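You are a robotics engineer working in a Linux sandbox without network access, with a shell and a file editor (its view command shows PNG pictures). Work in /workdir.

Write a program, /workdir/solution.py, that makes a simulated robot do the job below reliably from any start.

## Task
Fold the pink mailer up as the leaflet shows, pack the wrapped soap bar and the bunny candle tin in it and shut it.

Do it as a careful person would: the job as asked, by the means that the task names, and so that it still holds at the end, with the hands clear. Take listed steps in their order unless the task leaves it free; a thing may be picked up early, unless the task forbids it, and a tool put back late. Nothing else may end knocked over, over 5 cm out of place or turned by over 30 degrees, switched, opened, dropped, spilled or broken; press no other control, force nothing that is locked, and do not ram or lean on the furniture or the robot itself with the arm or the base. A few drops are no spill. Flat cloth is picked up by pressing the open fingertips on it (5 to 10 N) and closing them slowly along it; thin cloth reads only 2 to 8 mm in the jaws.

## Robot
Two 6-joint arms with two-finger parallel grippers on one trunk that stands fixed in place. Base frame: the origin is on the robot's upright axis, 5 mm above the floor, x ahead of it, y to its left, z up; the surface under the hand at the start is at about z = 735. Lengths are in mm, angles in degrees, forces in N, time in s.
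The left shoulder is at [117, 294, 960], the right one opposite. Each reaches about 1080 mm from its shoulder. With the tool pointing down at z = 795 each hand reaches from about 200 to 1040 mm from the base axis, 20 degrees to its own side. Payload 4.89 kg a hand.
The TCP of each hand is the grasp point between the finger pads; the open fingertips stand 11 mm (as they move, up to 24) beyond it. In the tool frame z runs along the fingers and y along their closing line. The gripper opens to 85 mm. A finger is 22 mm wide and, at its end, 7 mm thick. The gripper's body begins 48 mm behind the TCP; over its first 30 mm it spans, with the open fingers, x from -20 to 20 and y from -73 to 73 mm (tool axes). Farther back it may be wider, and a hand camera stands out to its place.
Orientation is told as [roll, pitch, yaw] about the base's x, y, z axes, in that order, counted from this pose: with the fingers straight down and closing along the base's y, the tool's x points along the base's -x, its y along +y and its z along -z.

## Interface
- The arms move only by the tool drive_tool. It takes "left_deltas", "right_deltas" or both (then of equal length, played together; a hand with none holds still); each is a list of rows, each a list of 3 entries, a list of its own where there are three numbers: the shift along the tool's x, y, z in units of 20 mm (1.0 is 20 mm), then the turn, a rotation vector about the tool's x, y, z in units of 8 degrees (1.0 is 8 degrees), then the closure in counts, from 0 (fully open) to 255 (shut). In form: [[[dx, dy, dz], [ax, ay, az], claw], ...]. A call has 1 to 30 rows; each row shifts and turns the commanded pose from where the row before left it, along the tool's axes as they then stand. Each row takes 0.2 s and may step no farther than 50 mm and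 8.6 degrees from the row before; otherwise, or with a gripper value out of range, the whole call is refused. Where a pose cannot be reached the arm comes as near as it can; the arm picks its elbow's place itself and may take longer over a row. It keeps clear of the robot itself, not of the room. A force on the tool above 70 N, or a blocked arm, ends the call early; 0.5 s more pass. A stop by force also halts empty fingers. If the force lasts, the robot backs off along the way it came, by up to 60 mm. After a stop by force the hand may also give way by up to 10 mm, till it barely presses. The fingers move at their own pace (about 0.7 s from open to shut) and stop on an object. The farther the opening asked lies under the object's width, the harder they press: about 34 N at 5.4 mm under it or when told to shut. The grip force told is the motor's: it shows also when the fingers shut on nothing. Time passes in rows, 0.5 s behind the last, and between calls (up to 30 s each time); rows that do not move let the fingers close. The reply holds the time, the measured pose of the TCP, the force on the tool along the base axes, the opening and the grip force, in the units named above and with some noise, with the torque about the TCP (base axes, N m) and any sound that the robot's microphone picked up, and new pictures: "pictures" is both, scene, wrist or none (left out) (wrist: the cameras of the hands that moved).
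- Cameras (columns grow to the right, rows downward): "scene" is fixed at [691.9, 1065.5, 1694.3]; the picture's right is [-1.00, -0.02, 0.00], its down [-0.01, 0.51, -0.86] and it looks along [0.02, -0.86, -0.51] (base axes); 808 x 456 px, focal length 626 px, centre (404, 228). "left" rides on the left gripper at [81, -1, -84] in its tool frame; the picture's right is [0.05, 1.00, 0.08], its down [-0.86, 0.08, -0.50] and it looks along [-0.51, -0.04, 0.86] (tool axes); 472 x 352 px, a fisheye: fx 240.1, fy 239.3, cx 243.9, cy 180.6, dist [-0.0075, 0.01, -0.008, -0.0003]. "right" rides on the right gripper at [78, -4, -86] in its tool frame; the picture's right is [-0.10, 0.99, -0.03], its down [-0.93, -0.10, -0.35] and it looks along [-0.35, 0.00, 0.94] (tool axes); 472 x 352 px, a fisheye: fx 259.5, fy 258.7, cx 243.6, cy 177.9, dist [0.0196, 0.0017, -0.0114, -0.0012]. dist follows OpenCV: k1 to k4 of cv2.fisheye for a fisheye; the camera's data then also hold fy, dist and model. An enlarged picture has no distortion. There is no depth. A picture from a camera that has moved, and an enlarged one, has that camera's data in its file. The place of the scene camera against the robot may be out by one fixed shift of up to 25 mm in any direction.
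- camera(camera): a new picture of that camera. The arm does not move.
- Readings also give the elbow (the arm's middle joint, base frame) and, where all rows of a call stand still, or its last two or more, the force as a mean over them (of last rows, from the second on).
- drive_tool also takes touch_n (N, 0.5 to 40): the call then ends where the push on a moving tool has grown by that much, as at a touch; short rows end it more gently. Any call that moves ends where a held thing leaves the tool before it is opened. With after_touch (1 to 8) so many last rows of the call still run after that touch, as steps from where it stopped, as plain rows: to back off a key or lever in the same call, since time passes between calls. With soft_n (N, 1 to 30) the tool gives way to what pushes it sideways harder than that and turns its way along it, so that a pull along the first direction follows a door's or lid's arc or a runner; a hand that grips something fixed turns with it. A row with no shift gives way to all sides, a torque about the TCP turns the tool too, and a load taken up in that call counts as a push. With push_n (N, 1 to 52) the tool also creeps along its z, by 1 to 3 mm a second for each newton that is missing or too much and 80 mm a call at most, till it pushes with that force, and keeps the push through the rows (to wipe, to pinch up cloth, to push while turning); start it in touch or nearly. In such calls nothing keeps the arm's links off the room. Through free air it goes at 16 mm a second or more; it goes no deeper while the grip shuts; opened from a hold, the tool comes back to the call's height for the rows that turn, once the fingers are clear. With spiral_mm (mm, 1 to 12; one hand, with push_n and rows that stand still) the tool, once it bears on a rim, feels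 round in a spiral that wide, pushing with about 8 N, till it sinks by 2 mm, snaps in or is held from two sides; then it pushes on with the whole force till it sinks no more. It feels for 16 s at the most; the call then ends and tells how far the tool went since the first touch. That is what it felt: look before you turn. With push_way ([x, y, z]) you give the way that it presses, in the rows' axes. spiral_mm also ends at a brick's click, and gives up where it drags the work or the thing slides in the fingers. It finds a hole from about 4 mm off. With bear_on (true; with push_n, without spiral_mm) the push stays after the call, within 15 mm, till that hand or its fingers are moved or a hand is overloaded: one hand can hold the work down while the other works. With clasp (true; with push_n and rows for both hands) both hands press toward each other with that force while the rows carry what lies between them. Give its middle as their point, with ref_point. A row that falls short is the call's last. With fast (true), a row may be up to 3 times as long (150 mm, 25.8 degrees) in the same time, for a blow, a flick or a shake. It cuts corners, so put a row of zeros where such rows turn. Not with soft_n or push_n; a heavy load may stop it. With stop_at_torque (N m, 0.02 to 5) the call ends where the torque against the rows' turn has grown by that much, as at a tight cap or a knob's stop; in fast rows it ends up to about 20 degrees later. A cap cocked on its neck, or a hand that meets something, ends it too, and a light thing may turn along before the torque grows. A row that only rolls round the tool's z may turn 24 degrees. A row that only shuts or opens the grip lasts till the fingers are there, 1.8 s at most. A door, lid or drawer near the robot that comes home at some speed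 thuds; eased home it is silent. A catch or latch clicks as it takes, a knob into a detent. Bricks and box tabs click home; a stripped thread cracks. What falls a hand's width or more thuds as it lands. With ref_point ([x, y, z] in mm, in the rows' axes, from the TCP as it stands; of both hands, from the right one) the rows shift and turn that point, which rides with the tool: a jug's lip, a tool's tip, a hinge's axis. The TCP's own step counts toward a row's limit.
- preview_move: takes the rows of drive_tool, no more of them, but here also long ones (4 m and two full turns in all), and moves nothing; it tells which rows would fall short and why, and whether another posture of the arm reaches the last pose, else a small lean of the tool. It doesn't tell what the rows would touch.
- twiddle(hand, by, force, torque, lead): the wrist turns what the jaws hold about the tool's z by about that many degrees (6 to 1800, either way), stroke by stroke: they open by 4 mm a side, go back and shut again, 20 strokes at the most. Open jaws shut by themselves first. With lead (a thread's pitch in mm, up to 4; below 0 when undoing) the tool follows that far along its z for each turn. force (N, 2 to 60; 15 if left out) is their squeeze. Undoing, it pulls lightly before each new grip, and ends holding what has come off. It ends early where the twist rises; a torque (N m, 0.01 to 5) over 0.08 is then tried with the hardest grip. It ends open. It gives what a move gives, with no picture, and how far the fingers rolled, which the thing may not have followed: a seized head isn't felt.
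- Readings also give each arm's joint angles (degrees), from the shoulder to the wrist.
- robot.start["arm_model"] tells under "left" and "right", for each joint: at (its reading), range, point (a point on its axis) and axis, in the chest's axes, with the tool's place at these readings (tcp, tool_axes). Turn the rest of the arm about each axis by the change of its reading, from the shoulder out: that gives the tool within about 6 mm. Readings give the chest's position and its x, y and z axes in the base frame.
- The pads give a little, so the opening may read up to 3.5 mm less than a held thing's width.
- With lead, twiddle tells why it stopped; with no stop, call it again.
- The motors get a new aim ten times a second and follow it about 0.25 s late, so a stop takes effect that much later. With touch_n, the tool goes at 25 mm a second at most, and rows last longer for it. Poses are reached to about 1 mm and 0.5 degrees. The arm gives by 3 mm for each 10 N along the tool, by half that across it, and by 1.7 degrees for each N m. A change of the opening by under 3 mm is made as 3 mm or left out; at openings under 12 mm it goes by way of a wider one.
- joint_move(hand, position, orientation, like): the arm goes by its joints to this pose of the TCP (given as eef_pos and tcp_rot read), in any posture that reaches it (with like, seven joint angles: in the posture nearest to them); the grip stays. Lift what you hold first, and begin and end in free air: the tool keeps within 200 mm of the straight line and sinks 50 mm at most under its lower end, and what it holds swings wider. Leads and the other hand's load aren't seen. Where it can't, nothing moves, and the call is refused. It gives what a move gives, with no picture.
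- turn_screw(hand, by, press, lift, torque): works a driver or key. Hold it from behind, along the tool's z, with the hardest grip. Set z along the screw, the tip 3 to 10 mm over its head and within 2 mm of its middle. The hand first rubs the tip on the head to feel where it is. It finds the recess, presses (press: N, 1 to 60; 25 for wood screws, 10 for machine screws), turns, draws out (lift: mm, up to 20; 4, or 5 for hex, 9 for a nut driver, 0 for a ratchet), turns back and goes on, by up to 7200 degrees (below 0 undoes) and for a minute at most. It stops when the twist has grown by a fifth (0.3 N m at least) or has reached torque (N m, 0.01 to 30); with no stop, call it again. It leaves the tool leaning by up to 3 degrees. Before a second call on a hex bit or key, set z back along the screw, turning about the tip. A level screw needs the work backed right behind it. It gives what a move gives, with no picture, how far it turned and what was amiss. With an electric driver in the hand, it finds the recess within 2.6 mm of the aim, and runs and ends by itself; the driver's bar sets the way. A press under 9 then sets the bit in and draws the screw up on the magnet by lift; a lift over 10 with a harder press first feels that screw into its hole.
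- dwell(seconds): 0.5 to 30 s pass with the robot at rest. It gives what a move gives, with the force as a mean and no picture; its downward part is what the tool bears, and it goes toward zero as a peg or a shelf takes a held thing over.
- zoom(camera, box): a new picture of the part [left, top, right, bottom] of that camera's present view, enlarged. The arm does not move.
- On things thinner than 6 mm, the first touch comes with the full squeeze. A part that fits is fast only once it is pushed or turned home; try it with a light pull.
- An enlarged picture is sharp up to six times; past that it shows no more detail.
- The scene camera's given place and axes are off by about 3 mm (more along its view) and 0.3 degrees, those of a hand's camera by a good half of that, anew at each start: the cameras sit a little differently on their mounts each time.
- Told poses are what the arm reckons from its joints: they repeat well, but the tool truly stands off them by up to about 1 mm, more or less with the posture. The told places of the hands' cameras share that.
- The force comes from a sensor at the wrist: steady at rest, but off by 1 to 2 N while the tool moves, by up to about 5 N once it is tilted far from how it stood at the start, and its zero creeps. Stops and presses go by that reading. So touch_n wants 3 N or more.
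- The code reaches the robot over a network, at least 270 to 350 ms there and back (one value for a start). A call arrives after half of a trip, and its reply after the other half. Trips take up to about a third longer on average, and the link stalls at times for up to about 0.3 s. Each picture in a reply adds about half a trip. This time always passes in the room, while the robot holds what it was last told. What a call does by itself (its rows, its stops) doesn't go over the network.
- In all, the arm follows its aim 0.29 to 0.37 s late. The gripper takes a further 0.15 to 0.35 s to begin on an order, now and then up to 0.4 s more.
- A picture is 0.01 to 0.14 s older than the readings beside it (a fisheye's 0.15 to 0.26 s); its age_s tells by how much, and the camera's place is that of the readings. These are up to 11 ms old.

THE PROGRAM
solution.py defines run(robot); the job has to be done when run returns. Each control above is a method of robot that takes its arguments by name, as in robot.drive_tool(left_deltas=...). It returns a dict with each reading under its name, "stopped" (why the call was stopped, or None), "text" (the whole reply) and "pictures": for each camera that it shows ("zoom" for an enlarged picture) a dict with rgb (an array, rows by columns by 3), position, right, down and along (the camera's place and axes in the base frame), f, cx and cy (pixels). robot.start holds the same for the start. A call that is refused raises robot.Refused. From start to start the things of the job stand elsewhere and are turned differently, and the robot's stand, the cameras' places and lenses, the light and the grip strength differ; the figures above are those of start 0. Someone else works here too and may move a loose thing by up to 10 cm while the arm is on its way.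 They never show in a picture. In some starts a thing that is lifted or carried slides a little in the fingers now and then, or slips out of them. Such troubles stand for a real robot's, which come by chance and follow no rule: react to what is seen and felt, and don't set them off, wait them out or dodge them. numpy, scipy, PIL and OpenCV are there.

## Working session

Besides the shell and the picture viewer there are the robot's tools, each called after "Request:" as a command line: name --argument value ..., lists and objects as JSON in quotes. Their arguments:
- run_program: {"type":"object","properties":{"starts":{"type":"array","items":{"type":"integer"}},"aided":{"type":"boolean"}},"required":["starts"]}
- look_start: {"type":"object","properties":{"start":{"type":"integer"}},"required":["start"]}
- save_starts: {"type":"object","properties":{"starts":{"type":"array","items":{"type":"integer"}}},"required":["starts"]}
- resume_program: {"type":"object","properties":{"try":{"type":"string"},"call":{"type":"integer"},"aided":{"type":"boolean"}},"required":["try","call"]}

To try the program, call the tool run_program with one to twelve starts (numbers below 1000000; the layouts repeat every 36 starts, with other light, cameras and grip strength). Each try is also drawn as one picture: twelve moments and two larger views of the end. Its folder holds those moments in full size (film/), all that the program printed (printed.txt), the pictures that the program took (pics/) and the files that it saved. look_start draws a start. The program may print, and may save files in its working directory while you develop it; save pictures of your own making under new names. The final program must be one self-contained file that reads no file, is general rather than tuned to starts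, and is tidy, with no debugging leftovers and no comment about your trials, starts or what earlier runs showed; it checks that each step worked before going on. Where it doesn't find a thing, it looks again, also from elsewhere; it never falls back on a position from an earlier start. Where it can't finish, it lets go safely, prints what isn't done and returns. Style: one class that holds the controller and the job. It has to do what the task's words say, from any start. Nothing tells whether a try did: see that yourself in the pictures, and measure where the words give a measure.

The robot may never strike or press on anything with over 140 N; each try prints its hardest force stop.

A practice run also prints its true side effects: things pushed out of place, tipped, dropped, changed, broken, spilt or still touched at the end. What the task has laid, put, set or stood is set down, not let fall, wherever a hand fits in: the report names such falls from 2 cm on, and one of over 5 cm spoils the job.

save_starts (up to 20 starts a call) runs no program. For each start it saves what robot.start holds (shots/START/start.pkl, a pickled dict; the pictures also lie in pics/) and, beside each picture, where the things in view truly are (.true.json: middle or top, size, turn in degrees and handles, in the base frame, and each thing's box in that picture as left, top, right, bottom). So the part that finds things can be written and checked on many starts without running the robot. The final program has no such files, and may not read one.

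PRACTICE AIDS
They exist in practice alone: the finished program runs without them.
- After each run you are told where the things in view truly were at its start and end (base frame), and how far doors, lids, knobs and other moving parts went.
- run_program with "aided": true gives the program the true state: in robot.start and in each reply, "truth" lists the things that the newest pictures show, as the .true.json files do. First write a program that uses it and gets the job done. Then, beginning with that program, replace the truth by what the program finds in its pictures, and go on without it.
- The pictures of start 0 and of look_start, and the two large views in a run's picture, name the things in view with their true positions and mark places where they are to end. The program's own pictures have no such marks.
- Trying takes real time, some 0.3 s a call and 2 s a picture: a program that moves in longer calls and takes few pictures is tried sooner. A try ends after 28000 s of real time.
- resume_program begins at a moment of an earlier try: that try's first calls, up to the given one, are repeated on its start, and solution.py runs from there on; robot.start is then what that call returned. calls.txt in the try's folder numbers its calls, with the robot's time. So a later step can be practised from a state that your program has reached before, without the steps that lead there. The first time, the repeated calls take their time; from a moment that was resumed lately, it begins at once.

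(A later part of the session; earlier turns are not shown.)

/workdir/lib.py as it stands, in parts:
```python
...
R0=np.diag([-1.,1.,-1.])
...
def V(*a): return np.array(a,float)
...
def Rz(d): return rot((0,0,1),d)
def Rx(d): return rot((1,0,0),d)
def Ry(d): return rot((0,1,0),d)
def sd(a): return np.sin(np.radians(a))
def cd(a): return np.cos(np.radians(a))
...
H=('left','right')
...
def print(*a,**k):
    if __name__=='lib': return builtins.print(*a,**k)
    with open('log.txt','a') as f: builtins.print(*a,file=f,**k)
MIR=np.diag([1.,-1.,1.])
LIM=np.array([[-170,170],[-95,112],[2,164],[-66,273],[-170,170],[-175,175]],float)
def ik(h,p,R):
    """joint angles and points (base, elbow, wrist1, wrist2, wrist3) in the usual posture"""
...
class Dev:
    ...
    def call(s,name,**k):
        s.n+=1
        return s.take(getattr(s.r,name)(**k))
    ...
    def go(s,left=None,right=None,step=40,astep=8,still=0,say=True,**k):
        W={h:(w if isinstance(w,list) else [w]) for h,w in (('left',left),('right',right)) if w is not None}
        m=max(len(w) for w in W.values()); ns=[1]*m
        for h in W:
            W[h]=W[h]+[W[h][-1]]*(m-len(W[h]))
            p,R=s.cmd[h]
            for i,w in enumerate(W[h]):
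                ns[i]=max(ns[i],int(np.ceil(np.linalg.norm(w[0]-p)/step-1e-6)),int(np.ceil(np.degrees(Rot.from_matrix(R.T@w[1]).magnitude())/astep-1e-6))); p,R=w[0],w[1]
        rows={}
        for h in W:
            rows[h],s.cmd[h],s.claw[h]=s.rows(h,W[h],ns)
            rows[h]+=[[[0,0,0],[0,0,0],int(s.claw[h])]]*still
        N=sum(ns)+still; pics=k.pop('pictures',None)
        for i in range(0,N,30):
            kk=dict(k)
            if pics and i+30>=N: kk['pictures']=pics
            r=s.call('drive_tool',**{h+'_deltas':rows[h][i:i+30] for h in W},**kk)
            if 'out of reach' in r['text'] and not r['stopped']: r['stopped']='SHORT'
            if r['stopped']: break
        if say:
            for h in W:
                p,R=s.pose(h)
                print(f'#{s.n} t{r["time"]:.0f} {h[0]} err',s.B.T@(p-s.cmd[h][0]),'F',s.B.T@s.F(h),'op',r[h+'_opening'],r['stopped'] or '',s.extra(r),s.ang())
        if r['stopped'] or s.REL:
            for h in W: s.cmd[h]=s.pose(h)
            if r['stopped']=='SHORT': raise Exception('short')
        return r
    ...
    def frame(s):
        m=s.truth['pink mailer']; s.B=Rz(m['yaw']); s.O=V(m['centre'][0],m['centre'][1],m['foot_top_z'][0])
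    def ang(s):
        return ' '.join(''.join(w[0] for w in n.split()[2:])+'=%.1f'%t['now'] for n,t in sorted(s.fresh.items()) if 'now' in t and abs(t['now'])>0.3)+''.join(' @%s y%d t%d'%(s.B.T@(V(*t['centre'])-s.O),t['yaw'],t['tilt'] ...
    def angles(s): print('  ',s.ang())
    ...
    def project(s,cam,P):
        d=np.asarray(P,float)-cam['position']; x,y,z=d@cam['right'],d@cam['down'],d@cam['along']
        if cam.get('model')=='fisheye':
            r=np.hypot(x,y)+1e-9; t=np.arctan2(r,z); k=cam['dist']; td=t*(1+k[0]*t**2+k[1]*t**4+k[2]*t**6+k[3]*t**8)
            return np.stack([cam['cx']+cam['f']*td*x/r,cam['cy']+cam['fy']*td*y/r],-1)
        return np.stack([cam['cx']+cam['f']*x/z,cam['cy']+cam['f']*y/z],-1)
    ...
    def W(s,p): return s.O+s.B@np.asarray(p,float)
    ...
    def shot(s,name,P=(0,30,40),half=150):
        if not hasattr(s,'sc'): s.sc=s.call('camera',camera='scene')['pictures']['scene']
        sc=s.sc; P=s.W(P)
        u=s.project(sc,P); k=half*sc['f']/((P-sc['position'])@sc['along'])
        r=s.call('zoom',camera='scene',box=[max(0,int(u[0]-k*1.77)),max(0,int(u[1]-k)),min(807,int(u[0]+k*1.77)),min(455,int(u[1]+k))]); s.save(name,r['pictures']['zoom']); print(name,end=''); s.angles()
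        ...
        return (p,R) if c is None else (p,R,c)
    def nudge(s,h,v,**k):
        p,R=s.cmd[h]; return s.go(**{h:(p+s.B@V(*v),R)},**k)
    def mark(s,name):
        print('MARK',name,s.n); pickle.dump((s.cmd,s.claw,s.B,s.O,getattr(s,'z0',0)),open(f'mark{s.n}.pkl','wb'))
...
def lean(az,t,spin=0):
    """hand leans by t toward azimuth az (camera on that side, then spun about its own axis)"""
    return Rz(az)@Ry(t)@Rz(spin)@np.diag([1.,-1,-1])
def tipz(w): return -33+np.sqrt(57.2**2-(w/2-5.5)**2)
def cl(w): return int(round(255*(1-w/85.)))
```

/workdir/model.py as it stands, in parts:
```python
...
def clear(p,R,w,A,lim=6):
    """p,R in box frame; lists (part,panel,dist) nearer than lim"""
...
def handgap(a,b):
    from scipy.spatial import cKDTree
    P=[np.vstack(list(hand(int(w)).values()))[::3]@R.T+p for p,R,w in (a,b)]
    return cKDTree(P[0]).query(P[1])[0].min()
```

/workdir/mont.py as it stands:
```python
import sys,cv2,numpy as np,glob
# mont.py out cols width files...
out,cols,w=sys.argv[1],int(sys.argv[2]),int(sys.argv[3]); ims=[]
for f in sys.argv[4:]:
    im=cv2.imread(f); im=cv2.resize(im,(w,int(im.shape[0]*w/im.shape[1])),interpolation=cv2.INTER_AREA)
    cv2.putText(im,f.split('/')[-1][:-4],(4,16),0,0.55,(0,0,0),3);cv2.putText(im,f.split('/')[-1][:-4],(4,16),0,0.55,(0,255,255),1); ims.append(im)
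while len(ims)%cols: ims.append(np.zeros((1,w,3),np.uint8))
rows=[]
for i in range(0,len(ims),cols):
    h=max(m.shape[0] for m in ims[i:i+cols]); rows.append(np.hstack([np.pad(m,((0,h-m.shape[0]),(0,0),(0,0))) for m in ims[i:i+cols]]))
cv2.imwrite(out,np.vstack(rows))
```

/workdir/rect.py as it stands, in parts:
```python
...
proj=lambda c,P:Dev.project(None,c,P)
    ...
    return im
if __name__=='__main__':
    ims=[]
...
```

View /workdir/v/a.png

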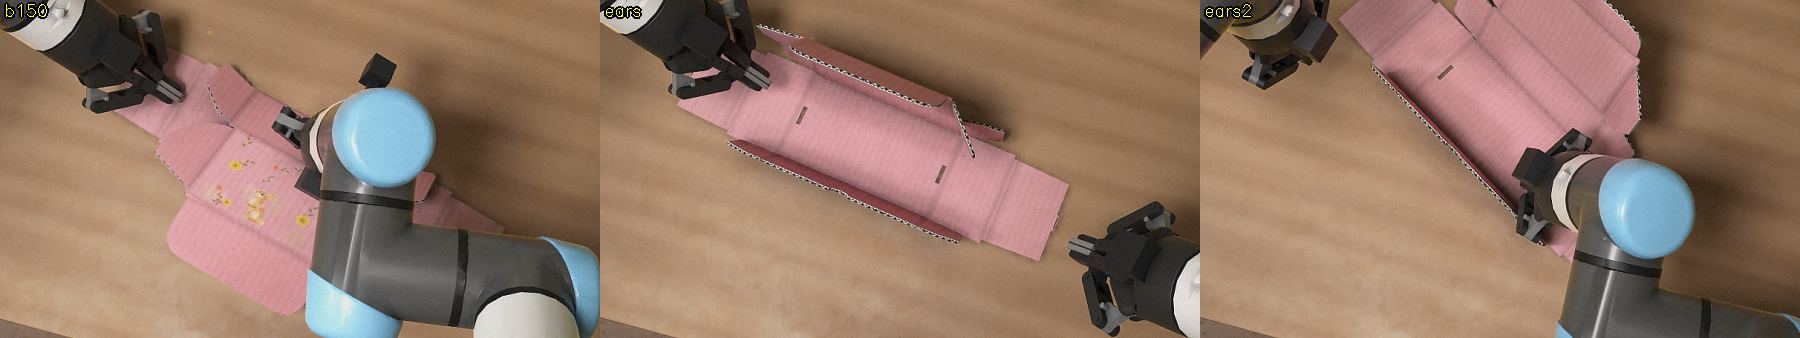

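```bash
cd /workdir; cat > top.py <<'E'
from rect import *
import sys,json,glob
def truth(s):
    T={}
    for f in glob.glob(f'shots/{s}/pics/*.true.json'):
        for t in json.load(open(f))['things']: T[t['name']]=t
    return T
def top(pic,z,k=0.25,xr=(100,1500),yr=(-1000,800)):
    y,x=np.meshgrid(np.arange(yr[1],yr[0],-1/k),np.arange(xr[1],xr[0],-1/k))
    P=np.stack([x,y,0*x+z],-1); q=proj(pic,P).astype(np.float32)
    q[(P-pic['position'])@pic['along']<10]=-9
    return cv2.remap(pic['rgb'][:,:,::-1],q[...,0],q[...,1],cv2.INTER_LINEAR)
if __name__=='__main__':
    ims=[]
    for s in map(int,sys.argv[1:]):
        S=pickle.load(open(f'shots/{s}/start.pkl','rb')); z=truth(s)['pink mailer']['foot_top_z'][0]
        im=top(S['pictures']['scene'],z)
        for x in range(200,1500,200): cv2.line(im,(0,(1500-x)//4),(999,(1500-x)//4),(0,160,0)); cv2.putText(im,str(x),(0,(1500-x)//4),0,.35,(0,255,255))
        for y in range(-800,800,200): cv2.line(im,((800-y)//4,0),((800-y)//4,999),(0,160,0)); cv2.putText(im,str(y),((800-y)//4,345),0,.35,(0,255,255))
        cv2.putText(im,str(s),(400,20),0,.7,(0,255,255),2); ims.append(im)
    cv2.imwrite('v/a.png',np.vstack([np.hstack(ims[i:i+4]) for i in range(0,len(ims),4)]))
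E
python3 top.py 0 1 2 3 4 5 6 7 8 9 10 11 12 13 14 15; grep -v "^#" runs/017_start4/log.txt | head -3; python3 -c "
from lib import *
B=Rz(-90);O=V(570,0,731)
for t,R,off in (((200,130,200),lean(30,20),(-11,0,24)),((196,0,130),lean(0,35),(0,0,24))):
    R=B@R;p=O+B@V(*t)-R@V(*off); print(ik('right',p,R)[1])
print(ik('right',V(406,-432,1009),R0)[1])
"
```

```text
edge 56.8 -1.1
b150   bw=147.1 fw=83.1 lbe=-24.8 lfe=-1.2 liw=0.7 llw=0.5 lwt=-0.7 l=4.6 rbe=-24.8 @[-1. -1.  1.] y-90 t0
MARK walls 23
[[  60.  -420.   960. ]
 [ 281.3 -420.6 1322.8]
 [ 651.9 -421.5 1195.2]
 [ 652.3 -287.5 1195.2]
 [ 750.7 -287.7 1177.2]
 [  -0.    -1.     0. ]]
[[  60.  -420.   960. ]
 [ 181.7 -435.2 1366.9]
 [ 454.6 -469.2 1087.5]
 [ 471.1 -336.2 1087.5]
 [ 570.  -348.6 1078.9]
 [  -0.1   -1.     0. ]]
[[  60.  -420.   960. ]
 [ -84.4 -353.4 1354.2]
 [ 259.1 -511.8 1251. ]
 [ 315.2 -390.1 1251. ]
 [ 406.  -432.  1251. ]
 [  -0.4   -0.9    0. ]]
```

View /workdir/v/a.png

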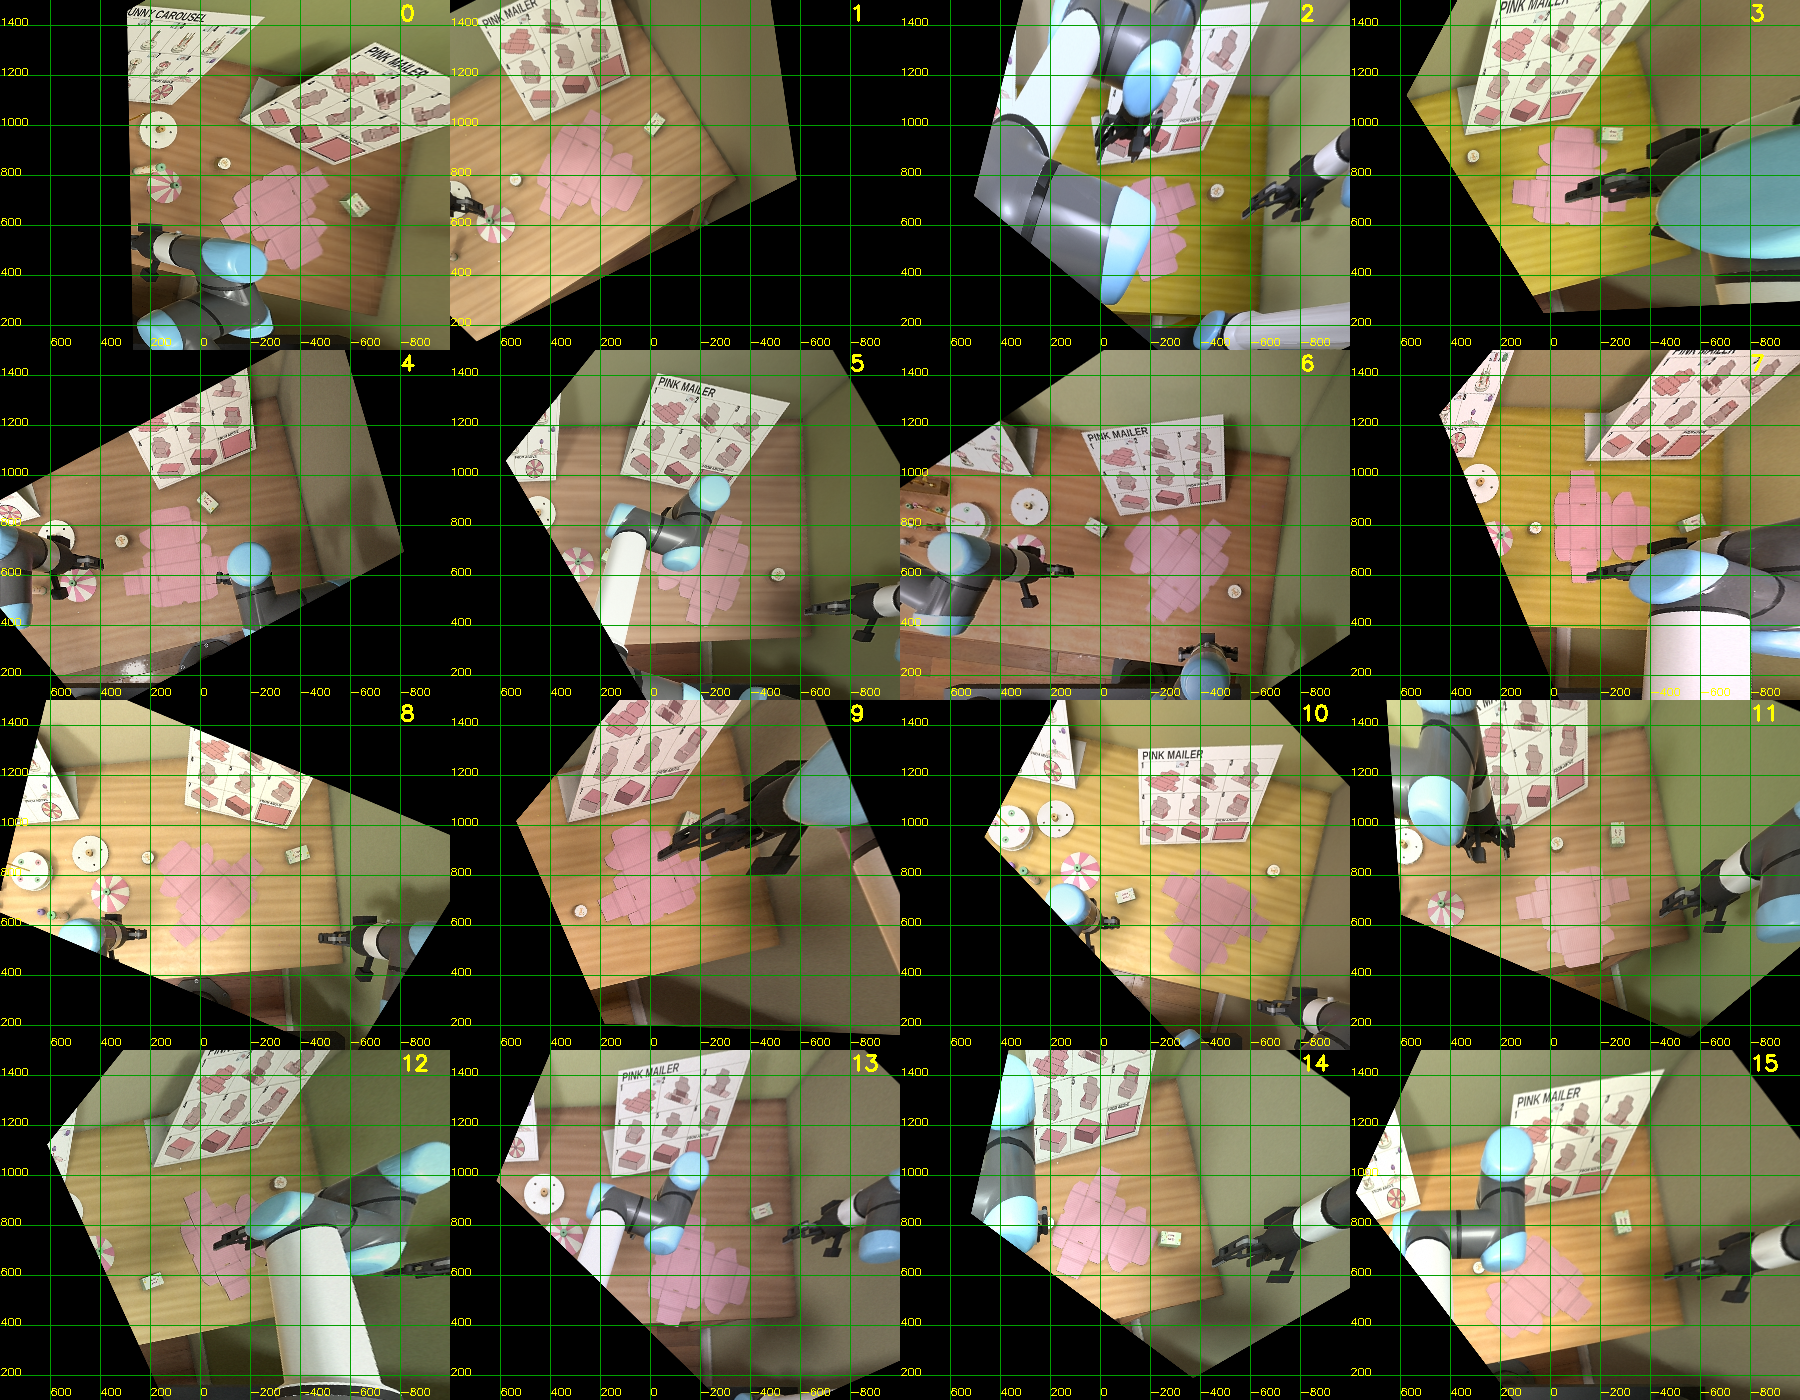

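```bash
cd /workdir
python3 - <<'E'
import re
s=open('lib.py').read()
s=s.replace("        rows={}\n","""        for h in W:
            p,R=s.cmd[h]
            for w in W[h]:
                for k in (.25,.5,.75,1):
                    q,pts=ik(h,p+(w[0]-p)*k,R@Rot.from_rotvec(Rot.from_matrix(R.T@w[1]).as_rotvec()*k).as_matrix())
                    u=((pts[1:5,:2]-(490,-491))@(-0.23,0.973)).min()
                    if u<50 or (q<LIM[:,0]).any() or (q>LIM[:,1]).any(): print('WARN',h,u,q)
                p,R=w[0],w[1]
        rows={}
""")
s=s.replace("if r['stopped']=='SHORT': raise Exception('short')","if 'held thing' not in r['stopped'] and 'touch_n' not in k: raise Exception(r['stopped'])")
s=s.replace("abs(t['now'])>0.3)+''","abs(t['now'])>1.5)+''")
s=s.replace("    def nudge(","""    def S(s,g,tip,R,off=(0,0,24),c=None):
        p=V(*tip)-R@V(*off)
        if g<0: M=np.diag([-1.,1,1]); p=M@p; R=M@R@MIR
        return s.P(p,R,(0,0,0),c)
    def mv(s,g,way,R=None,off=(0,0,24),**k):
        out=[]
        for w in way:
            if isinstance(w[0],(tuple,np.ndarray)): out.append(s.S(g,w[0],w[1],off,*w[2:]))
            else: out.append(s.S(g,w,R,off))
        return s.go(**{H[g>0]:out},**k)
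    def tp(s,g,off=(0,0,24)): return s.tip(H[g>0],V(*off)*V(1,g,1))*V(g,1,1)
    def nudge(""")
open('lib.py','w').write(s)
E
cat > prim.py <<'E'
UP=V(0,0,1)
XF=(-11,0,24)
def press(d,g,tip,R,off,f=40,high=90):
    tip=V(*tip); h=H[g>0]
    d.mv(g,[(tip+UP*high,R,255),tip+UP*6],R,off,say=0)
    d.mv(g,[tip-UP*0.42*f],R,off,step=6,say=0)
    F=d.B.T@d.F(h); d.nudge(h,(F[0]*0.35,F[1]*0.35,0))
def lift(d,g,hinge,out,L,R,a1=40,i1=7):
    hinge=V(*hinge,0); out=V(*out,0); p=hinge+out*(L+7)
    d.mv(g,[(p+UP*40,R,255),p+UP*5,p+UP,p-UP*3],R,XF,say=0); z0=d.tp(g,XF)[2]
    d.mv(g,[p+UP*(z0-0.5),hinge+out*(L-4)+UP*(z0-0.5)],R,XF,step=4)
    e=(d.tp(g,XF)-hinge)@out; print('edge',round(e,1),round(z0,1))
    d.mv(g,[hinge+UP*z0+(e-np.interp(a,(0,10,20,a1),(4.5,i1,i1,3)))*(out*cd(a)+UP*sd(a)) for a in (1.5,3,4.5,6,8,10,12,14,*np.linspace(17,a1,7))],R,XF)
def face(hinge,out,a,r):
    out=V(*out,0); return V(*hinge,1.4)+r*(out*cd(a)+UP*sd(a))+1.4*(out*sd(a)-UP*cd(a))
def fwp(a,dy=0,dz=0): return V(0,-51.5+dy,1.4+dz)+34*V(0,-cd(a),sd(a)),Rx(90-a)@lean(0,0)
FING=np.array([(sx*x,sy*y,-z) for sx in(-1,1) for sy in(-1,1) for x,y,z in [(11,6,k) for k in range(0,38,4)]+[(7.5,12,6)]+[(7.5+6*k/38,13.5+17*k/38,11+k) for k in range(0,39,3)]],float)
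def earpose(back,a,r=35,z=32):
    g=-1 if back else 1
    R=lean(np.interp(a,(30,150),(0,-90)),np.interp(a,(60,150),(36,18))) if back else lean(-90,5)
    u=V(cd(a),g*sd(a),0); n=V(-sd(a),g*cd(a),0); H=V(89.9,-g*51.5,0)
    p=H+r*u+UP*z; P=p+FING@R.T-H; P=P[(P[:,2]<54)&(P@u<48)]
    return p-n*((P@n).max()+1.4),R
def arc(r,a,x=0): return V(x,51.5+r*cd(a),1.4+r*sd(a))
def ears(d,g):
    for back in (1,0):
        p,R=earpose(back,-28)
        d.mv(g,[p+V(60,0,70),p+V(20,0,20),p] if back else [p+V(0,0,45),p],R)
        d.mv(g,[earpose(back,a) for a in range(-15,91,15)])
        d.mv(g,[earpose(back,a) for a in (105,120,135,150,160)])
        d.mv(g,[earpose(back,170)])
        p,R=earpose(back,145)
        d.mv(g,[p,p+V(0,-10*back,45)],R)
FR=lean(-90,0)
def holdbase(d,g): press(d,g,(32,-5,2.8),Rx(5)@Ry(7)@FR,(11,0,24),45)
def raise_side(d,g):
    R=lean(0,0)
    lift(d,g,(160,0),(1,0),67,R,a1=60,i1=6)
    two=lambda f,b:V(93.2+66*cd(f),0,66*sd(f))+face((0,0),(1,0),f+b,50)
    d.mv(g,[two(0,88)],R,XF,step=8)
    d.mv(g,[two(f,88) for f in range(10,41,10)],R,XF)
    d.mv(g,[two(f,88) for f in range(50,91,10)],R,XF)
    d.mv(g,[two(90,70),two(85,45),two(65,40),two(40,35)],R,XF)
def straddle(th,r,t,slack=0):
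    b=(th-90)/2; I=V(93.2-6.9*sd(b),0,64.5+6.9*cd(b))+r*V(cd(th),0,sd(th))+1.4*V(sd(th),0,-cd(th))
    w=(95+slack-I[0])/cd(t); R=Rx(6)@Ry(t)@FR
    return I+R@V(0,-w/2*np.sign(-R[0,1]),24-tipz(w)),R,cl(w)
E
cat > t.py <<'E'
from model import *
exec(open('prim.py').read())
tc=lambda p,R,off=(0,0,24):V(*p)-R@V(*off)
A=dict(fw=88,bw=88,tf=20,rfe=90,rbe=90,lfe=90,lbe=90,row=90,rwt=90,riw=90)
R=Rx(5)@Ry(7)@FR; p=tc((32,-5,2.8),R,(11,0,24)); print(clear(p,R,0,A,15))
M=np.diag([-1.,1,1]); hold=(M@p,M@R@MIR,0)
for th,r,t in ((135,45,20),(160,43,18),(180,42,16),(200,40,14),(225,38,10),(250,36,4),(270,35,0)):
    q,R,c=straddle(th,r,t); w=85*(1-c/255); A.update(rwt=(th-90)/2,riw=(th-90)/2)
    print(th,q,round(w),clear(tc(q,R),R,w,A,8),handgap(hold,(tc(q,R),R,w)))
for b in (0,1):
    q,R=earpose(b,170); print(handgap(hold,(tc(q,R),R,0)))
print(handgap(hold,(tc((43,0,70),lean(0,0),XF),lean(0,0),0)),clear(tc((43,0,70),lean(0,0),XF),lean(0,0),0,dict(fw=88,bw=88,tf=20),8))
E
python3 t.py
```

```text
pad/base:-0.7 fol/table:7.6 fol/base:4.8 link/rfe:10.2 link/rbe:11.0 link/row:3.5 link/rwt:-0.2 link/riw:-0.2 body/tf:11.1 box/l:2.3 box/tf:11.1 box/rlw:13.5
135 [76.9  0.8 96. ] 38 pad/riw:-1.4 fol/riw:-0.3 35.42828837442059
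160 [71.3  1.1 76.1] 48 pad/row:4.6 pad/rwt:3.4 pad/riw:-1.3 fol/riw:4.8 box/tf:7.5 20.938412857172334
180 [69.7  1.1 60.6] 51 pad/rfe:5.9 pad/rbe:6.3 pad/row:0.6 pad/rwt:2.4 pad/riw:-1.0 fol/riw:7.0 box/tf:7.3 15.83182309023173
200 [71.6  0.9 47.9] 47 pad/rfe:3.7 pad/rbe:3.7 pad/row:0.4 pad/rwt:5.0 pad/riw:-1.0 15.165646436258251
225 [76.8  0.5 36.9] 37 pad/rfe:3.9 pad/rbe:3.9 pad/row:0.6 pad/rwt:5.5 pad/riw:-0.6 18.363048027823577
250 [83.9  0.1 31.5] 22 pad/rfe:3.6 pad/rbe:3.6 pad/row:0.3 pad/rwt:2.5 pad/riw:-0.5 fol/row:6.3 fol/rwt:6.3 fol/riw:8.0 19.57443940674544
270 [89.9 -0.  29.7] 10 pad/rfe:3.6 pad/rbe:3.6 pad/row:0.3 pad/rwt:-0.0 pad/riw:-0.0 fol/row:3.8 fol/rwt:3.4 fol/riw:3.4 18.377934540634335
10.157934313042652
1.178082965676683
12.160206624241916 link/l:-0.9 link/tf:-1.4 body/tf:-0.6
```

```bash
cd /workdir; python3 - <<'E'
s=open('prim.py').read()
s=s.replace("(32,-5,2.8),Rx(5)@Ry(7)@FR","(26,-8,2.8),Rx(7)@Ry(6)@FR")
a=s.index("def raise_side"); b=s.index("def straddle")
s=s[:a]+'''def raise_side(d,g):
    R=lean(0,0)
    lift(d,g,(160,-21),(1,0),64,R,a1=60,i1=6)
    two=lambda f,b:(V(93.2+66*cd(f),-21,66*sd(f))+face((0,0),(1,0),f+b,50),Ry(f/5)@R)
    d.mv(g,[two(0,88)],R,XF,step=8)
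    d.mv(g,[two(f,88) for f in range(10,41,10)],R,XF)
    d.mv(g,[two(f,88) for f in range(50,91,10)],R,XF)
    d.mv(g,[two(90,70),two(85,45),two(65,40),two(40,35)],R,XF)
'''+s[b:]
open('prim.py','w').write(s)
E
cat > e9.py <<'E'
def run(robot):
    d=Dev(robot); d.frame()
    d.go(right=(V(600,-200,1000),R0,255),pictures='scene',say=0)
    press(d,-1,(0,20,2.8),lean(0,35),(11,0,24),45)
    lift(d,1,(22,-51.5),(0,-1),62.8,FR,a1=60)
    d.mv(1,[face((22,-51.5),(0,-1),110,48)],FR,XF,step=12)
    d.mv(1,[(22,-105,47),(22,-105,95)],FR,XF); d.nudge('left',(0,0,25),say=0)
    d.go(left=d.S(-1,(200,0,150),lean(0,35)),right=d.S(1,*fwp(90,-14,60),c=0))
    d.mv(1,[(*fwp(90,-14,-10),0)]+[(*fwp(90,-14*(1-k),-10*(1-k)),int(255*k)) for k in (.2,.4,.6,.8,1)],still=4)
    d.mv(1,[fwp(a) for a in range(98,147,8)]+[fwp(149)])
    d.call('dwell',seconds=6)
    d.mv(1,[fwp(a) for a in range(142,89,-8)]+[fwp(90)])
    d.mv(1,[fwp(82,dz=40)],step=10)
    d.B=Rz(-85); d.O[:2]=(555,70)
    d.mv(1,[fwp(82,dz=40),fwp(90)],step=15,astep=4)
    d.mv(1,[(*fwp(90),cl(50))],still=3); d.mv(1,[fwp(90,dz=70),((100,0,130),lean(0,0),255)],pictures='scene'); d.frame()
    g=-1
    press(d,-g,(0,0,2.8),Ry(30)@FR,(0,-6,24),45)
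    R=lean(90,0)
    d.mv(g,[((100,200,100),lean(45,0)),((0,278,60),R)])
    lift(d,g,(0,214),(0,1),56.8,R,a1=44,i1=6)
    tk=lambda a,dz:V(0,214+56.8*cd(a),max(1,56.8*sd(a)+dz))
    d.mv(g,[tk(35,-1),tk(25,-1),tk(15,-1),(0,275,12),(0,275,3),tk(18,-14),tk(30,-14),tk(40,-14)],R,XF)
    for A in ((14,18,22,26),range(32,63,6)): d.mv(g,[arc(209,a)-14*UP for a in A],R,XF)
    d.mv(g,[arc(196,a) for a in range(66,91,6)],R,XF)
    d.mv(g,[arc(196,a) for a in range(80,29,-10)],R,XF)
    d.mv(-g,[(0,0,30),(30,0,90)],Ry(30)@FR,say=0)
    press(d,-g,(172,0,2.8),lean(0,30),(11,0,24),40)
    d.mv(g,[arc(194,a) for a in range(40,131,10)],R,XF)
    d.mv(g,[face((0,51.5),(0,1),a,55) for a in (125,135,145,150,156)],R,XF)
    d.call('dwell',seconds=6)
    d.mv(g,[face((0,51.5),(0,1),125,55),arc(190,130),arc(190,100),arc(200,75),((200,130,150),lean(20,25))],R,XF,pictures='scene')
    d.mark('walls')
    ears(d,g)
    d.mv(-g,[(172,0,30),(185,0,100)],lean(0,30),say=0)
    press(d,g,(150,0,2.8),lean(0,30),(11,0,24),40)
    d.call('camera',camera='scene')
    ears(d,-g)
    d.mv(-g,[((235,-21,90),lean(0,0))]); d.mv(g,[(150,0,30),(150,0,90)],lean(0,30),pictures='scene'); d.shot('ears',(0,0,60),150)
    holdbase(d,g)
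    d.mark('ears')
    raise_side(d,-g); d.shot('side',(0,0,60),150)
    d.mark('raised')
E
./mk e9.py
```

```text
(no output)
```

Request:
run_program --starts '[4]' --aided true

```text
start 4: the program crashed; ended at 0 s after 0 calls; force stops 0; side effects: none; picture: runs/018_start4/film.png
truly, at the start (base frame, mm): pink mailer middle [591.0, 77.0, 732.0], turned -81.0 degrees; wrapped soap bar middle [876.0, -35.0, 742.0], turned -132.0 degrees; pink mailer inside top [595.0, 78.0, 734.0], turned -81.0 degrees; bunny candle tin middle [723.0, 304.0, 740.0], turned 104.0 degrees; pink mailer left inner wall middle [560.0, 268.0, 732.0], turned to -0.0 degrees (shut 90.0, open 0.0); pink mailer left wall top middle [565.0, 235.0, 732.0], turned to -0.0 degrees (shut 90.0, open 0.0); pink mailer left outer wall middle [571.0, 200.0, 732.0], turned to -0.0 degrees (shut 90.0, open 0.0); pink mailer right inner wall middle [622.0, -114.0, 732.0], turned to -0.0 degrees (shut 90.0, open 0.0); pink mailer right wall top middle [616.0, -81.0, 732.0], turned to -0.0 degrees (shut 90.0, open 0.0); pink mailer right front ear middle [528.0, -47.0, 732.0], turned to -0.0 degrees (shut 90.0, open 0.0); pink mailer left back ear middle [653.0, 201.0, 732.0], turned to 0.0 degrees (shut 90.0, open 0.0); pink mailer right outer wall middle [611.0, -46.0, 732.0], turned to -0.0 degrees (shut 90.0, open 0.0); pink mailer left front ear middle [492.0, 175.0, 732.0], turned to -0.0 degrees (shut 90.0, open 0.0); pink mailer left lid wing middle [736.0, 207.0, 732.0], turned to 0.0 degrees (shut 90.0, open 0.0); striped carousel roof middle [556.0, 483.0, 753.0], turned -97.0 degrees; pink mailer right back ear middle [689.0, -21.0, 732.0], turned to 0.0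 degrees (shut 90.0, open 0.0)
truly, at the end (base frame, mm): pink mailer middle [591.0, 77.0, 732.0], turned -81.0 degrees; wrapped soap bar middle [876.0, -35.0, 742.0], turned -132.0 degrees; pink mailer inside top [595.0, 78.0, 734.0], turned -81.0 degrees; bunny candle tin middle [723.0, 304.0, 740.0], turned 104.0 degrees; pink mailer left inner wall middle [560.0, 268.0, 732.0], turned to -0.0 degrees (shut 90.0, open 0.0); pink mailer left wall top middle [565.0, 235.0, 732.0], turned to -0.0 degrees (shut 90.0, open 0.0); pink mailer left outer wall middle [571.0, 200.0, 732.0], turned to -0.0 degrees (shut 90.0, open 0.0); pink mailer right inner wall middle [622.0, -114.0, 732.0], turned to -0.0 degrees (shut 90.0, open 0.0); pink mailer right wall top middle [616.0, -81.0, 732.0], turned to -0.0 degrees (shut 90.0, open 0.0); pink mailer right front ear middle [528.0, -47.0, 732.0], turned to -0.0 degrees (shut 90.0, open 0.0); pink mailer left back ear middle [653.0, 201.0, 732.0], turned to 0.0 degrees (shut 90.0, open 0.0); pink mailer right outer wall middle [611.0, -46.0, 732.0], turned to -0.0 degrees (shut 90.0, open 0.0); pink mailer left front ear middle [492.0, 175.0, 732.0], turned to -0.0 degrees (shut 90.0, open 0.0); pink mailer left lid wing middle [736.0, 207.0, 732.0], turned to 0.0 degrees (shut 90.0, open 0.0); striped carousel roof middle [556.0, 483.0, 753.0], turned -97.0 degrees; pink mailer right back ear middle [689.0, -21.0, 732.0], turned to 0.0 degrees (shut 90.0, open 0.0)
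truly, parts that move: pink mailer left inner wall turns from 90 (shut) to 0 (open) degrees: -0 at the start, -0 to -0 on the way, -0 at the end; pink mailer left wall top turns from 90 (shut) to 0 (open) degrees: -0 at the start, -0 to -0 on the way, -0 at the end; pink mailer left outer wall turns from 90 (shut) to 0 (open) degrees: -0 at the start, -0 to -0 on the way, -0 at the end; pink mailer right inner wall turns from 90 (shut) to 0 (open) degrees: -0 at the start, -0 to -0 on the way, -0 at the end; pink mailer right wall top turns from 90 (shut) to 0 (open) degrees: -0 at the start, -0 to -0 on the way, -0 at the end; pink mailer right front ear turns from 90 (shut) to 0 (open) degrees: -0 at the start, -0 to -0 on the way, -0 at the end; pink mailer left back ear turns from 90 (shut) to 0 (open) degrees: 0 at the start, 0 to 0 on the way, 0 at the end; pink mailer right outer wall turns from 90 (shut) to 0 (open) degrees: -0 at the start, -0 to -0 on the way, -0 at the end
Traceback (most recent call last):
  File "solution.py", line 203, in run
    d.go(right=(V(600,-200,1000),R0,255),pictures='scene',say=0)
    ~~~~^^^^^^^^^^^^^^^^^^^^^^^^^^^^^^^^^^^^^^^^^^^^^^^^^^^^^^^^
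  File "solution.py", line 84, in go
    N=sum(ns)+still; pics=k.pop('pictures',None)
                          ^^^^^
AttributeError: 'int' object has no attribute 'pop'
```

```bash
cd /workdir; ./L; python3 mont.py v/a.png 2 700 last/ears.png last/side.png
```

```text
    ~~~~^^^^^^^^^^^^^^^^^^^^^^^^^^^^^^^^^^^^^^^^^^^^^^^^^^^^^^^^
  File "solution.py", line 84, in go
    N=sum(ns)+still; pics=k.pop('pictures',None)
                          ^^^^^
AttributeError: 'int' object has no attribute 'pop'
cat: /workdir/runs/018_start4/log.txt: No such file or directory
[ WARN:0@0.009] global loadsave.cpp:275 findDecoder imread_('last/ears.png'): can't open/read file: check file path/integrity
Traceback (most recent call last):
  File "/workdir/mont.py", line 5, in <module>
    im=cv2.imread(f); im=cv2.resize(im,(w,int(im.shape[0]*w/im.shape[1])),interpolation=cv2.INTER_AREA)
                                              ^^^^^^^^
AttributeError: 'NoneType' object has no attribute 'shape'
```

View /workdir/v/a.png

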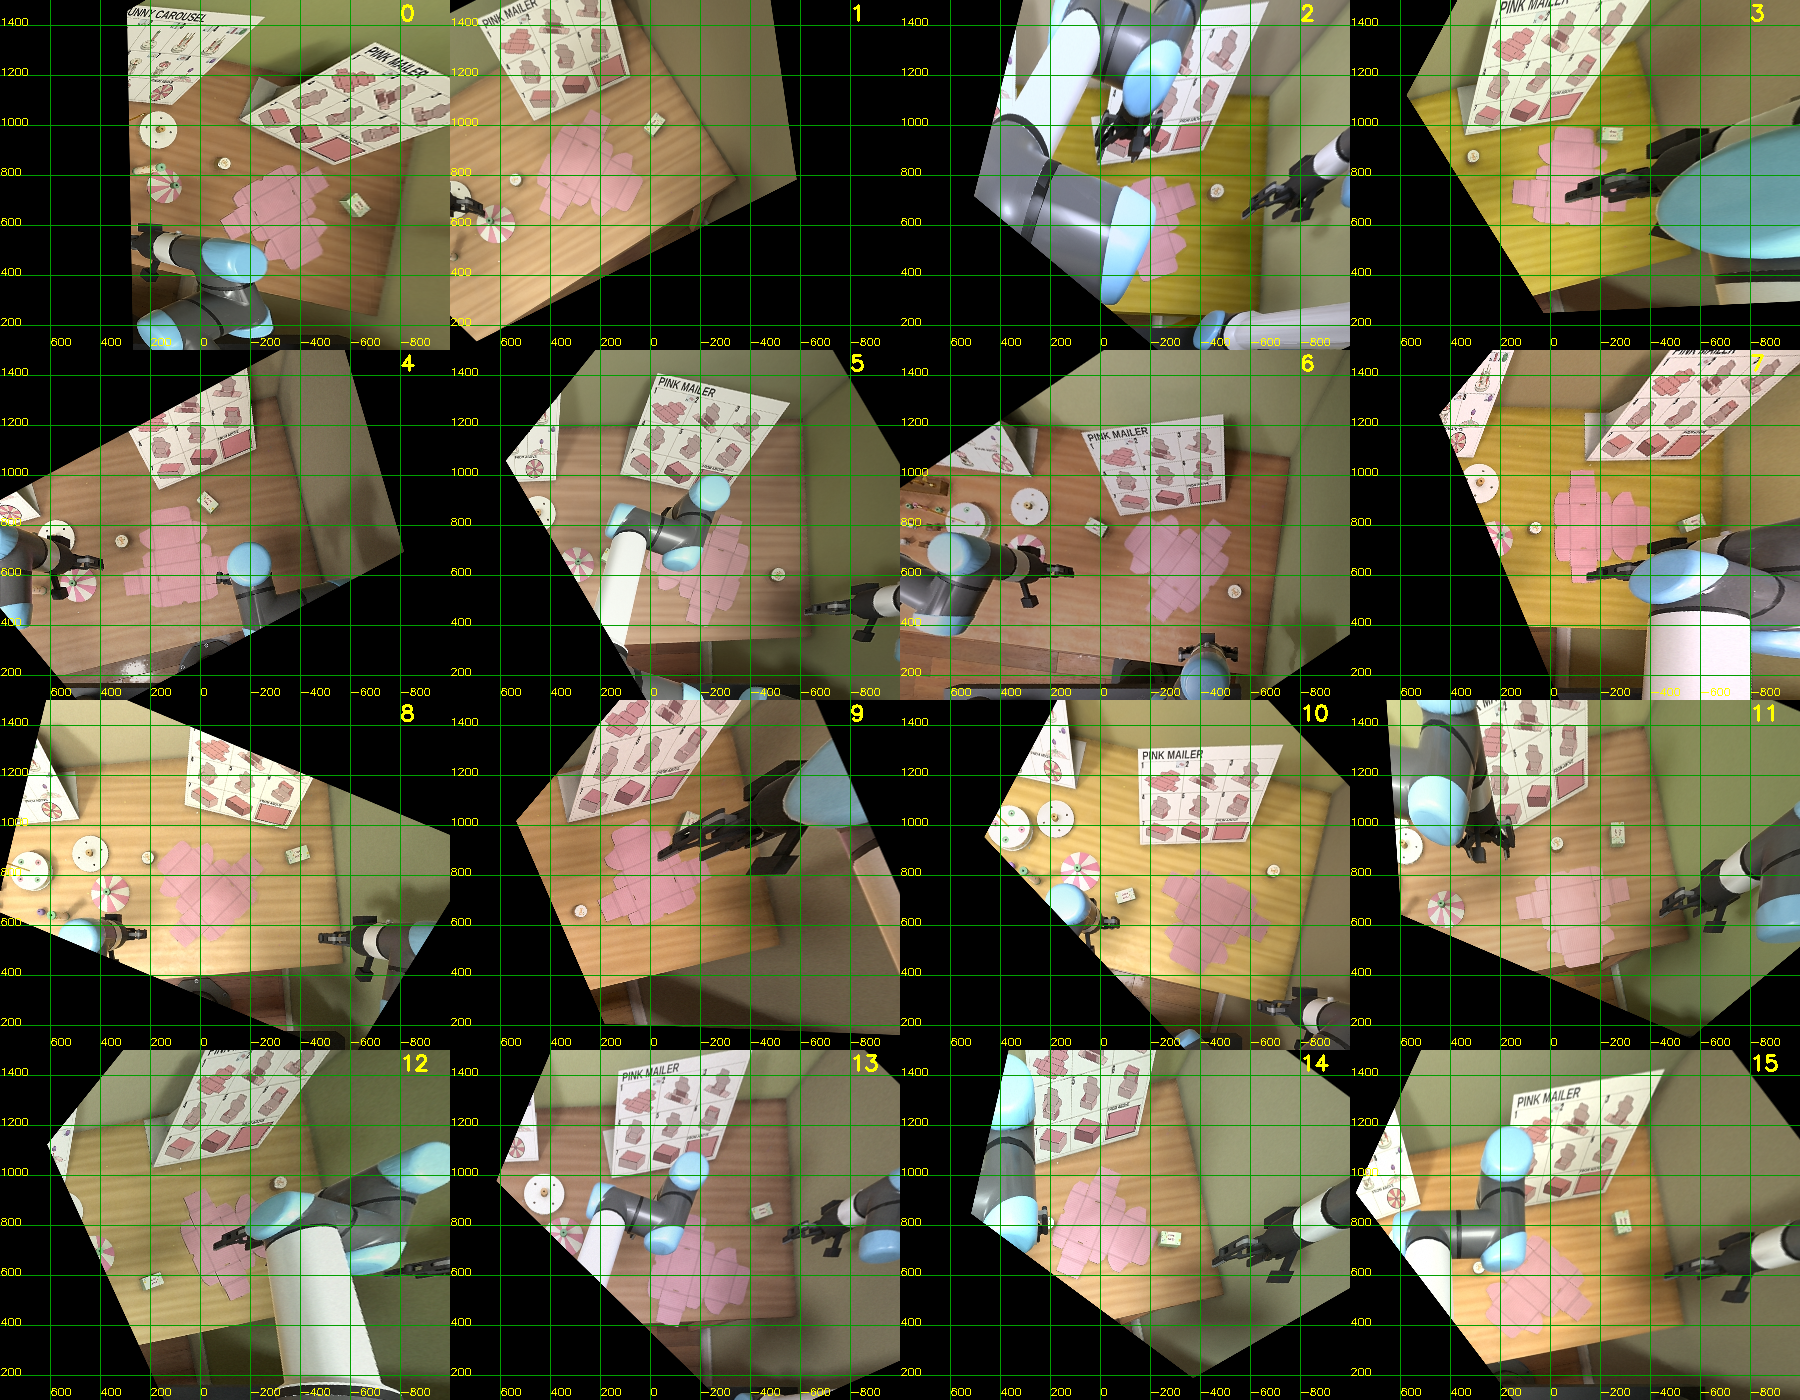

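```bash
cd /workdir; python3 - <<'E'
s=open('lib.py').read()
s=s.replace("for k in (.25,.5,.75,1):","for kk in (.25,.5,.75,1):").replace("p+(w[0]-p)*k,R@Rot.from_rotvec(Rot.from_matrix(R.T@w[1]).as_rotvec()*k)","p+(w[0]-p)*kk,R@Rot.from_rotvec(Rot.from_matrix(R.T@w[1]).as_rotvec()*kk)").replace("print('WARN',h,u,q)","print('WARN',s.n,h,round(u),q.round())")
open('lib.py','w').write(s)
E
cat > dry.py <<'E'
import runpy,pickle,json,os,sys,numpy as np
from scipy.spatial.transform import Rotation as Rot
R0=np.diag([-1.,1,-1])
class R:
    class Refused(Exception): pass
    def __init__(s):
        s.start=pickle.load(open('shots/4/start.pkl','rb')); s.start['truth']=json.load(open('shots/4/pics/000_scene.true.json'))['things']
        s.start['truth'][0].update(centre=[555,70,732],yaw=-85); s.st=dict(s.start); s.st['pictures']['zoom']=s.st['pictures']['scene']; s.st['stopped']=None
    def drive_tool(s,**k):
        for h in ('left','right'):
            if h+'_deltas' in k:
                p=np.array(s.st[h+'_eef_pos']); Q=Rot.from_euler('xyz',s.st[h+'_tcp_rot'],degrees=True).as_matrix()@R0; n=len(k[h+'_deltas']); assert n<=30
                for d,a,c in k[h+'_deltas']:
                    assert 0<=c<=255
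                    p=p+Q@d*20; Q=Q@Rot.from_rotvec(np.radians(a)*8).as_matrix(); s.st[h+'_opening']=85*(1-c/255)
                s.st[h+'_eef_pos']=p; s.st[h+'_tcp_rot']=Rot.from_matrix(Q@R0).as_euler('xyz',degrees=True)
        s.st['time']+=n*.2+.85
        return dict(s.st)
    def __getattr__(s,n): return lambda **k:dict(s.st)
r=R(); os.makedirs('/tmp/dry',exist_ok=True); os.chdir('/tmp/dry'); open('log.txt','w')
runpy.run_path('/workdir/solution.py')['run'](r); print('dry ok',r.st['time']); os.system('grep WARN log.txt|head -20')
E
echo 'python3 dry.py' >> mk; ./mk e9.py
```

```text
dry ok 157.85
```

Request:
run_program --starts '[4]' --aided true

```text
start 4: the program crashed; ended at 33 s after 13 calls; force stops 0; side effects: gift mailer front is still touched; picture: runs/019_start4/film.png
truly, at the start (base frame, mm): pink mailer middle [591.0, 77.0, 732.0], turned -81.0 degrees; wrapped soap bar middle [876.0, -35.0, 742.0], turned -132.0 degrees; pink mailer inside top [595.0, 78.0, 734.0], turned -81.0 degrees; bunny candle tin middle [723.0, 304.0, 740.0], turned 104.0 degrees; pink mailer left inner wall middle [560.0, 268.0, 732.0], turned to -0.0 degrees (shut 90.0, open 0.0); pink mailer left wall top middle [565.0, 235.0, 732.0], turned to -0.0 degrees (shut 90.0, open 0.0); pink mailer left outer wall middle [571.0, 200.0, 732.0], turned to -0.0 degrees (shut 90.0, open 0.0); pink mailer right inner wall middle [622.0, -114.0, 732.0], turned to -0.0 degrees (shut 90.0, open 0.0); pink mailer right wall top middle [616.0, -81.0, 732.0], turned to -0.0 degrees (shut 90.0, open 0.0); pink mailer right front ear middle [528.0, -47.0, 732.0], turned to -0.0 degrees (shut 90.0, open 0.0); pink mailer left back ear middle [653.0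, 201.0, 732.0], turned to 0.0 degrees (shut 90.0, open 0.0); pink mailer right outer wall middle [611.0, -46.0, 732.0], turned to -0.0 degrees (shut 90.0, open 0.0); pink mailer left front ear middle [492.0, 175.0, 732.0], turned to -0.0 degrees (shut 90.0, open 0.0); pink mailer left lid wing middle [736.0, 207.0, 732.0], turned to 0.0 degrees (shut 90.0, open 0.0); striped carousel roof middle [556.0, 483.0, 753.0], turned -97.0 degrees; pink mailer right back ear middle [689.0, -21.0, 732.0], turned to 0.0 degrees (shut 90.0, open 0.0)
truly, at the end (base frame, mm): pink mailer middle [592.0, 77.0, 732.0], turned -81.0 degrees; wrapped soap bar middle [876.0, -35.0, 742.0], turned -132.0 degrees; pink mailer inside top [596.0, 78.0, 734.0], turned -81.0 degrees; bunny candle tin middle [723.0, 304.0, 740.0], turned 104.0 degrees; pink mailer front wall middle [565.0, 73.0, 752.0], turned to 141.6 degrees (shut 90.0, open 0.0); pink mailer back wall middle [674.0, 90.0, 732.0], turned to 0.0 degrees (shut 90.0, open 0.0); pink mailer right front ear middle [580.0, -39.0, 754.0], turned to -10.3 degrees (shut 90.0, open 0.0); pink mailer left front ear middle [544.0, 183.0, 754.0], turned to -10.3 degrees (shut 90.0, open 0.0); pink mailer right outer wall middle [612.0, -46.0, 732.0], turned to 0.0 degrees (shut 90.0, open 0.0); pink mailer left outer wall middle [572.0, 200.0, 732.0], turned to 0.0 degrees (shut 90.0, open 0.0); pink mailer right back ear middle [690.0, -21.0, 732.0], turned to 0.0 degrees (shut 90.0, open 0.0); pink mailer left back ear middle [654.0, 201.0, 732.0], turned to 0.0 degrees (shut 90.0, open 0.0); pink mailer right wall top middle [617.0, -81.0, 732.0], turned to 0.0 degrees (shut 90.0, open 0.0); pink mailer left wall top middle [566.0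, 235.0, 732.0], turned to 0.0 degrees (shut 90.0, open 0.0); pink mailer left inner wall middle [561.0, 268.0, 732.0], turned to 0.0 degrees (shut 90.0, open 0.0); pink mailer lid middle [754.0, 103.0, 732.0], turned to 0.1 degrees (shut 90.0, open 0.0)
truly, parts that move: pink mailer left inner wall turns from 90 (shut) to 0 (open) degrees: -0 at the start, -0 to -0 on the way, 0 at the end; pink mailer left wall top turns from 90 (shut) to 0 (open) degrees: -0 at the start, -0 to -0 on the way, 0 at the end; pink mailer left outer wall turns from 90 (shut) to 0 (open) degrees: -0 at the start, -0 to -0 on the way, 0 at the end; pink mailer right inner wall turns from 90 (shut) to 0 (open) degrees: -0 at the start, -0 to -0 on the way, 0 at the end; pink mailer right wall top turns from 90 (shut) to 0 (open) degrees: -0 at the start, -0 to -0 on the way, 0 at the end; pink mailer right front ear turns from 90 (shut) to 0 (open) degrees: -0 at the start, -10.3 to -0 on the way, -10.3 at the end; pink mailer left back ear turns from 90 (shut) to 0 (open) degrees: 0 at the start, 0 to 0 on the way, 0 at the end; pink mailer right outer wall turns from 90 (shut) to 0 (open) degrees: -0 at the start, -0 to -0 on the way, 0 at the end
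Traceback (most recent call last):
  File "solution.py", line 210, in run
    d.mv(1,[fwp(a) for a in range(98,147,8)]+[fwp(149)])
    ~~~~^^^^^^^^^^^^^^^^^^^^^^^^^^^^^^^^^^^^^^^^^^^^^^^^
  File "solution.py", line 141, in mv
    return s.go(**{H[g>0]:out},**k)
           ~~~~^^^^^^^^^^^^^^^^^^^^
  File "solution.py", line 97, in go
    if 'held thing' not in r['stopped'] and 'touch_n' not in k: raise Exception(r['stopped'])
                                                                ^^^^^^^^^^^^^^^^^^^^^^^^^^^^^
Exception: SHORT
```

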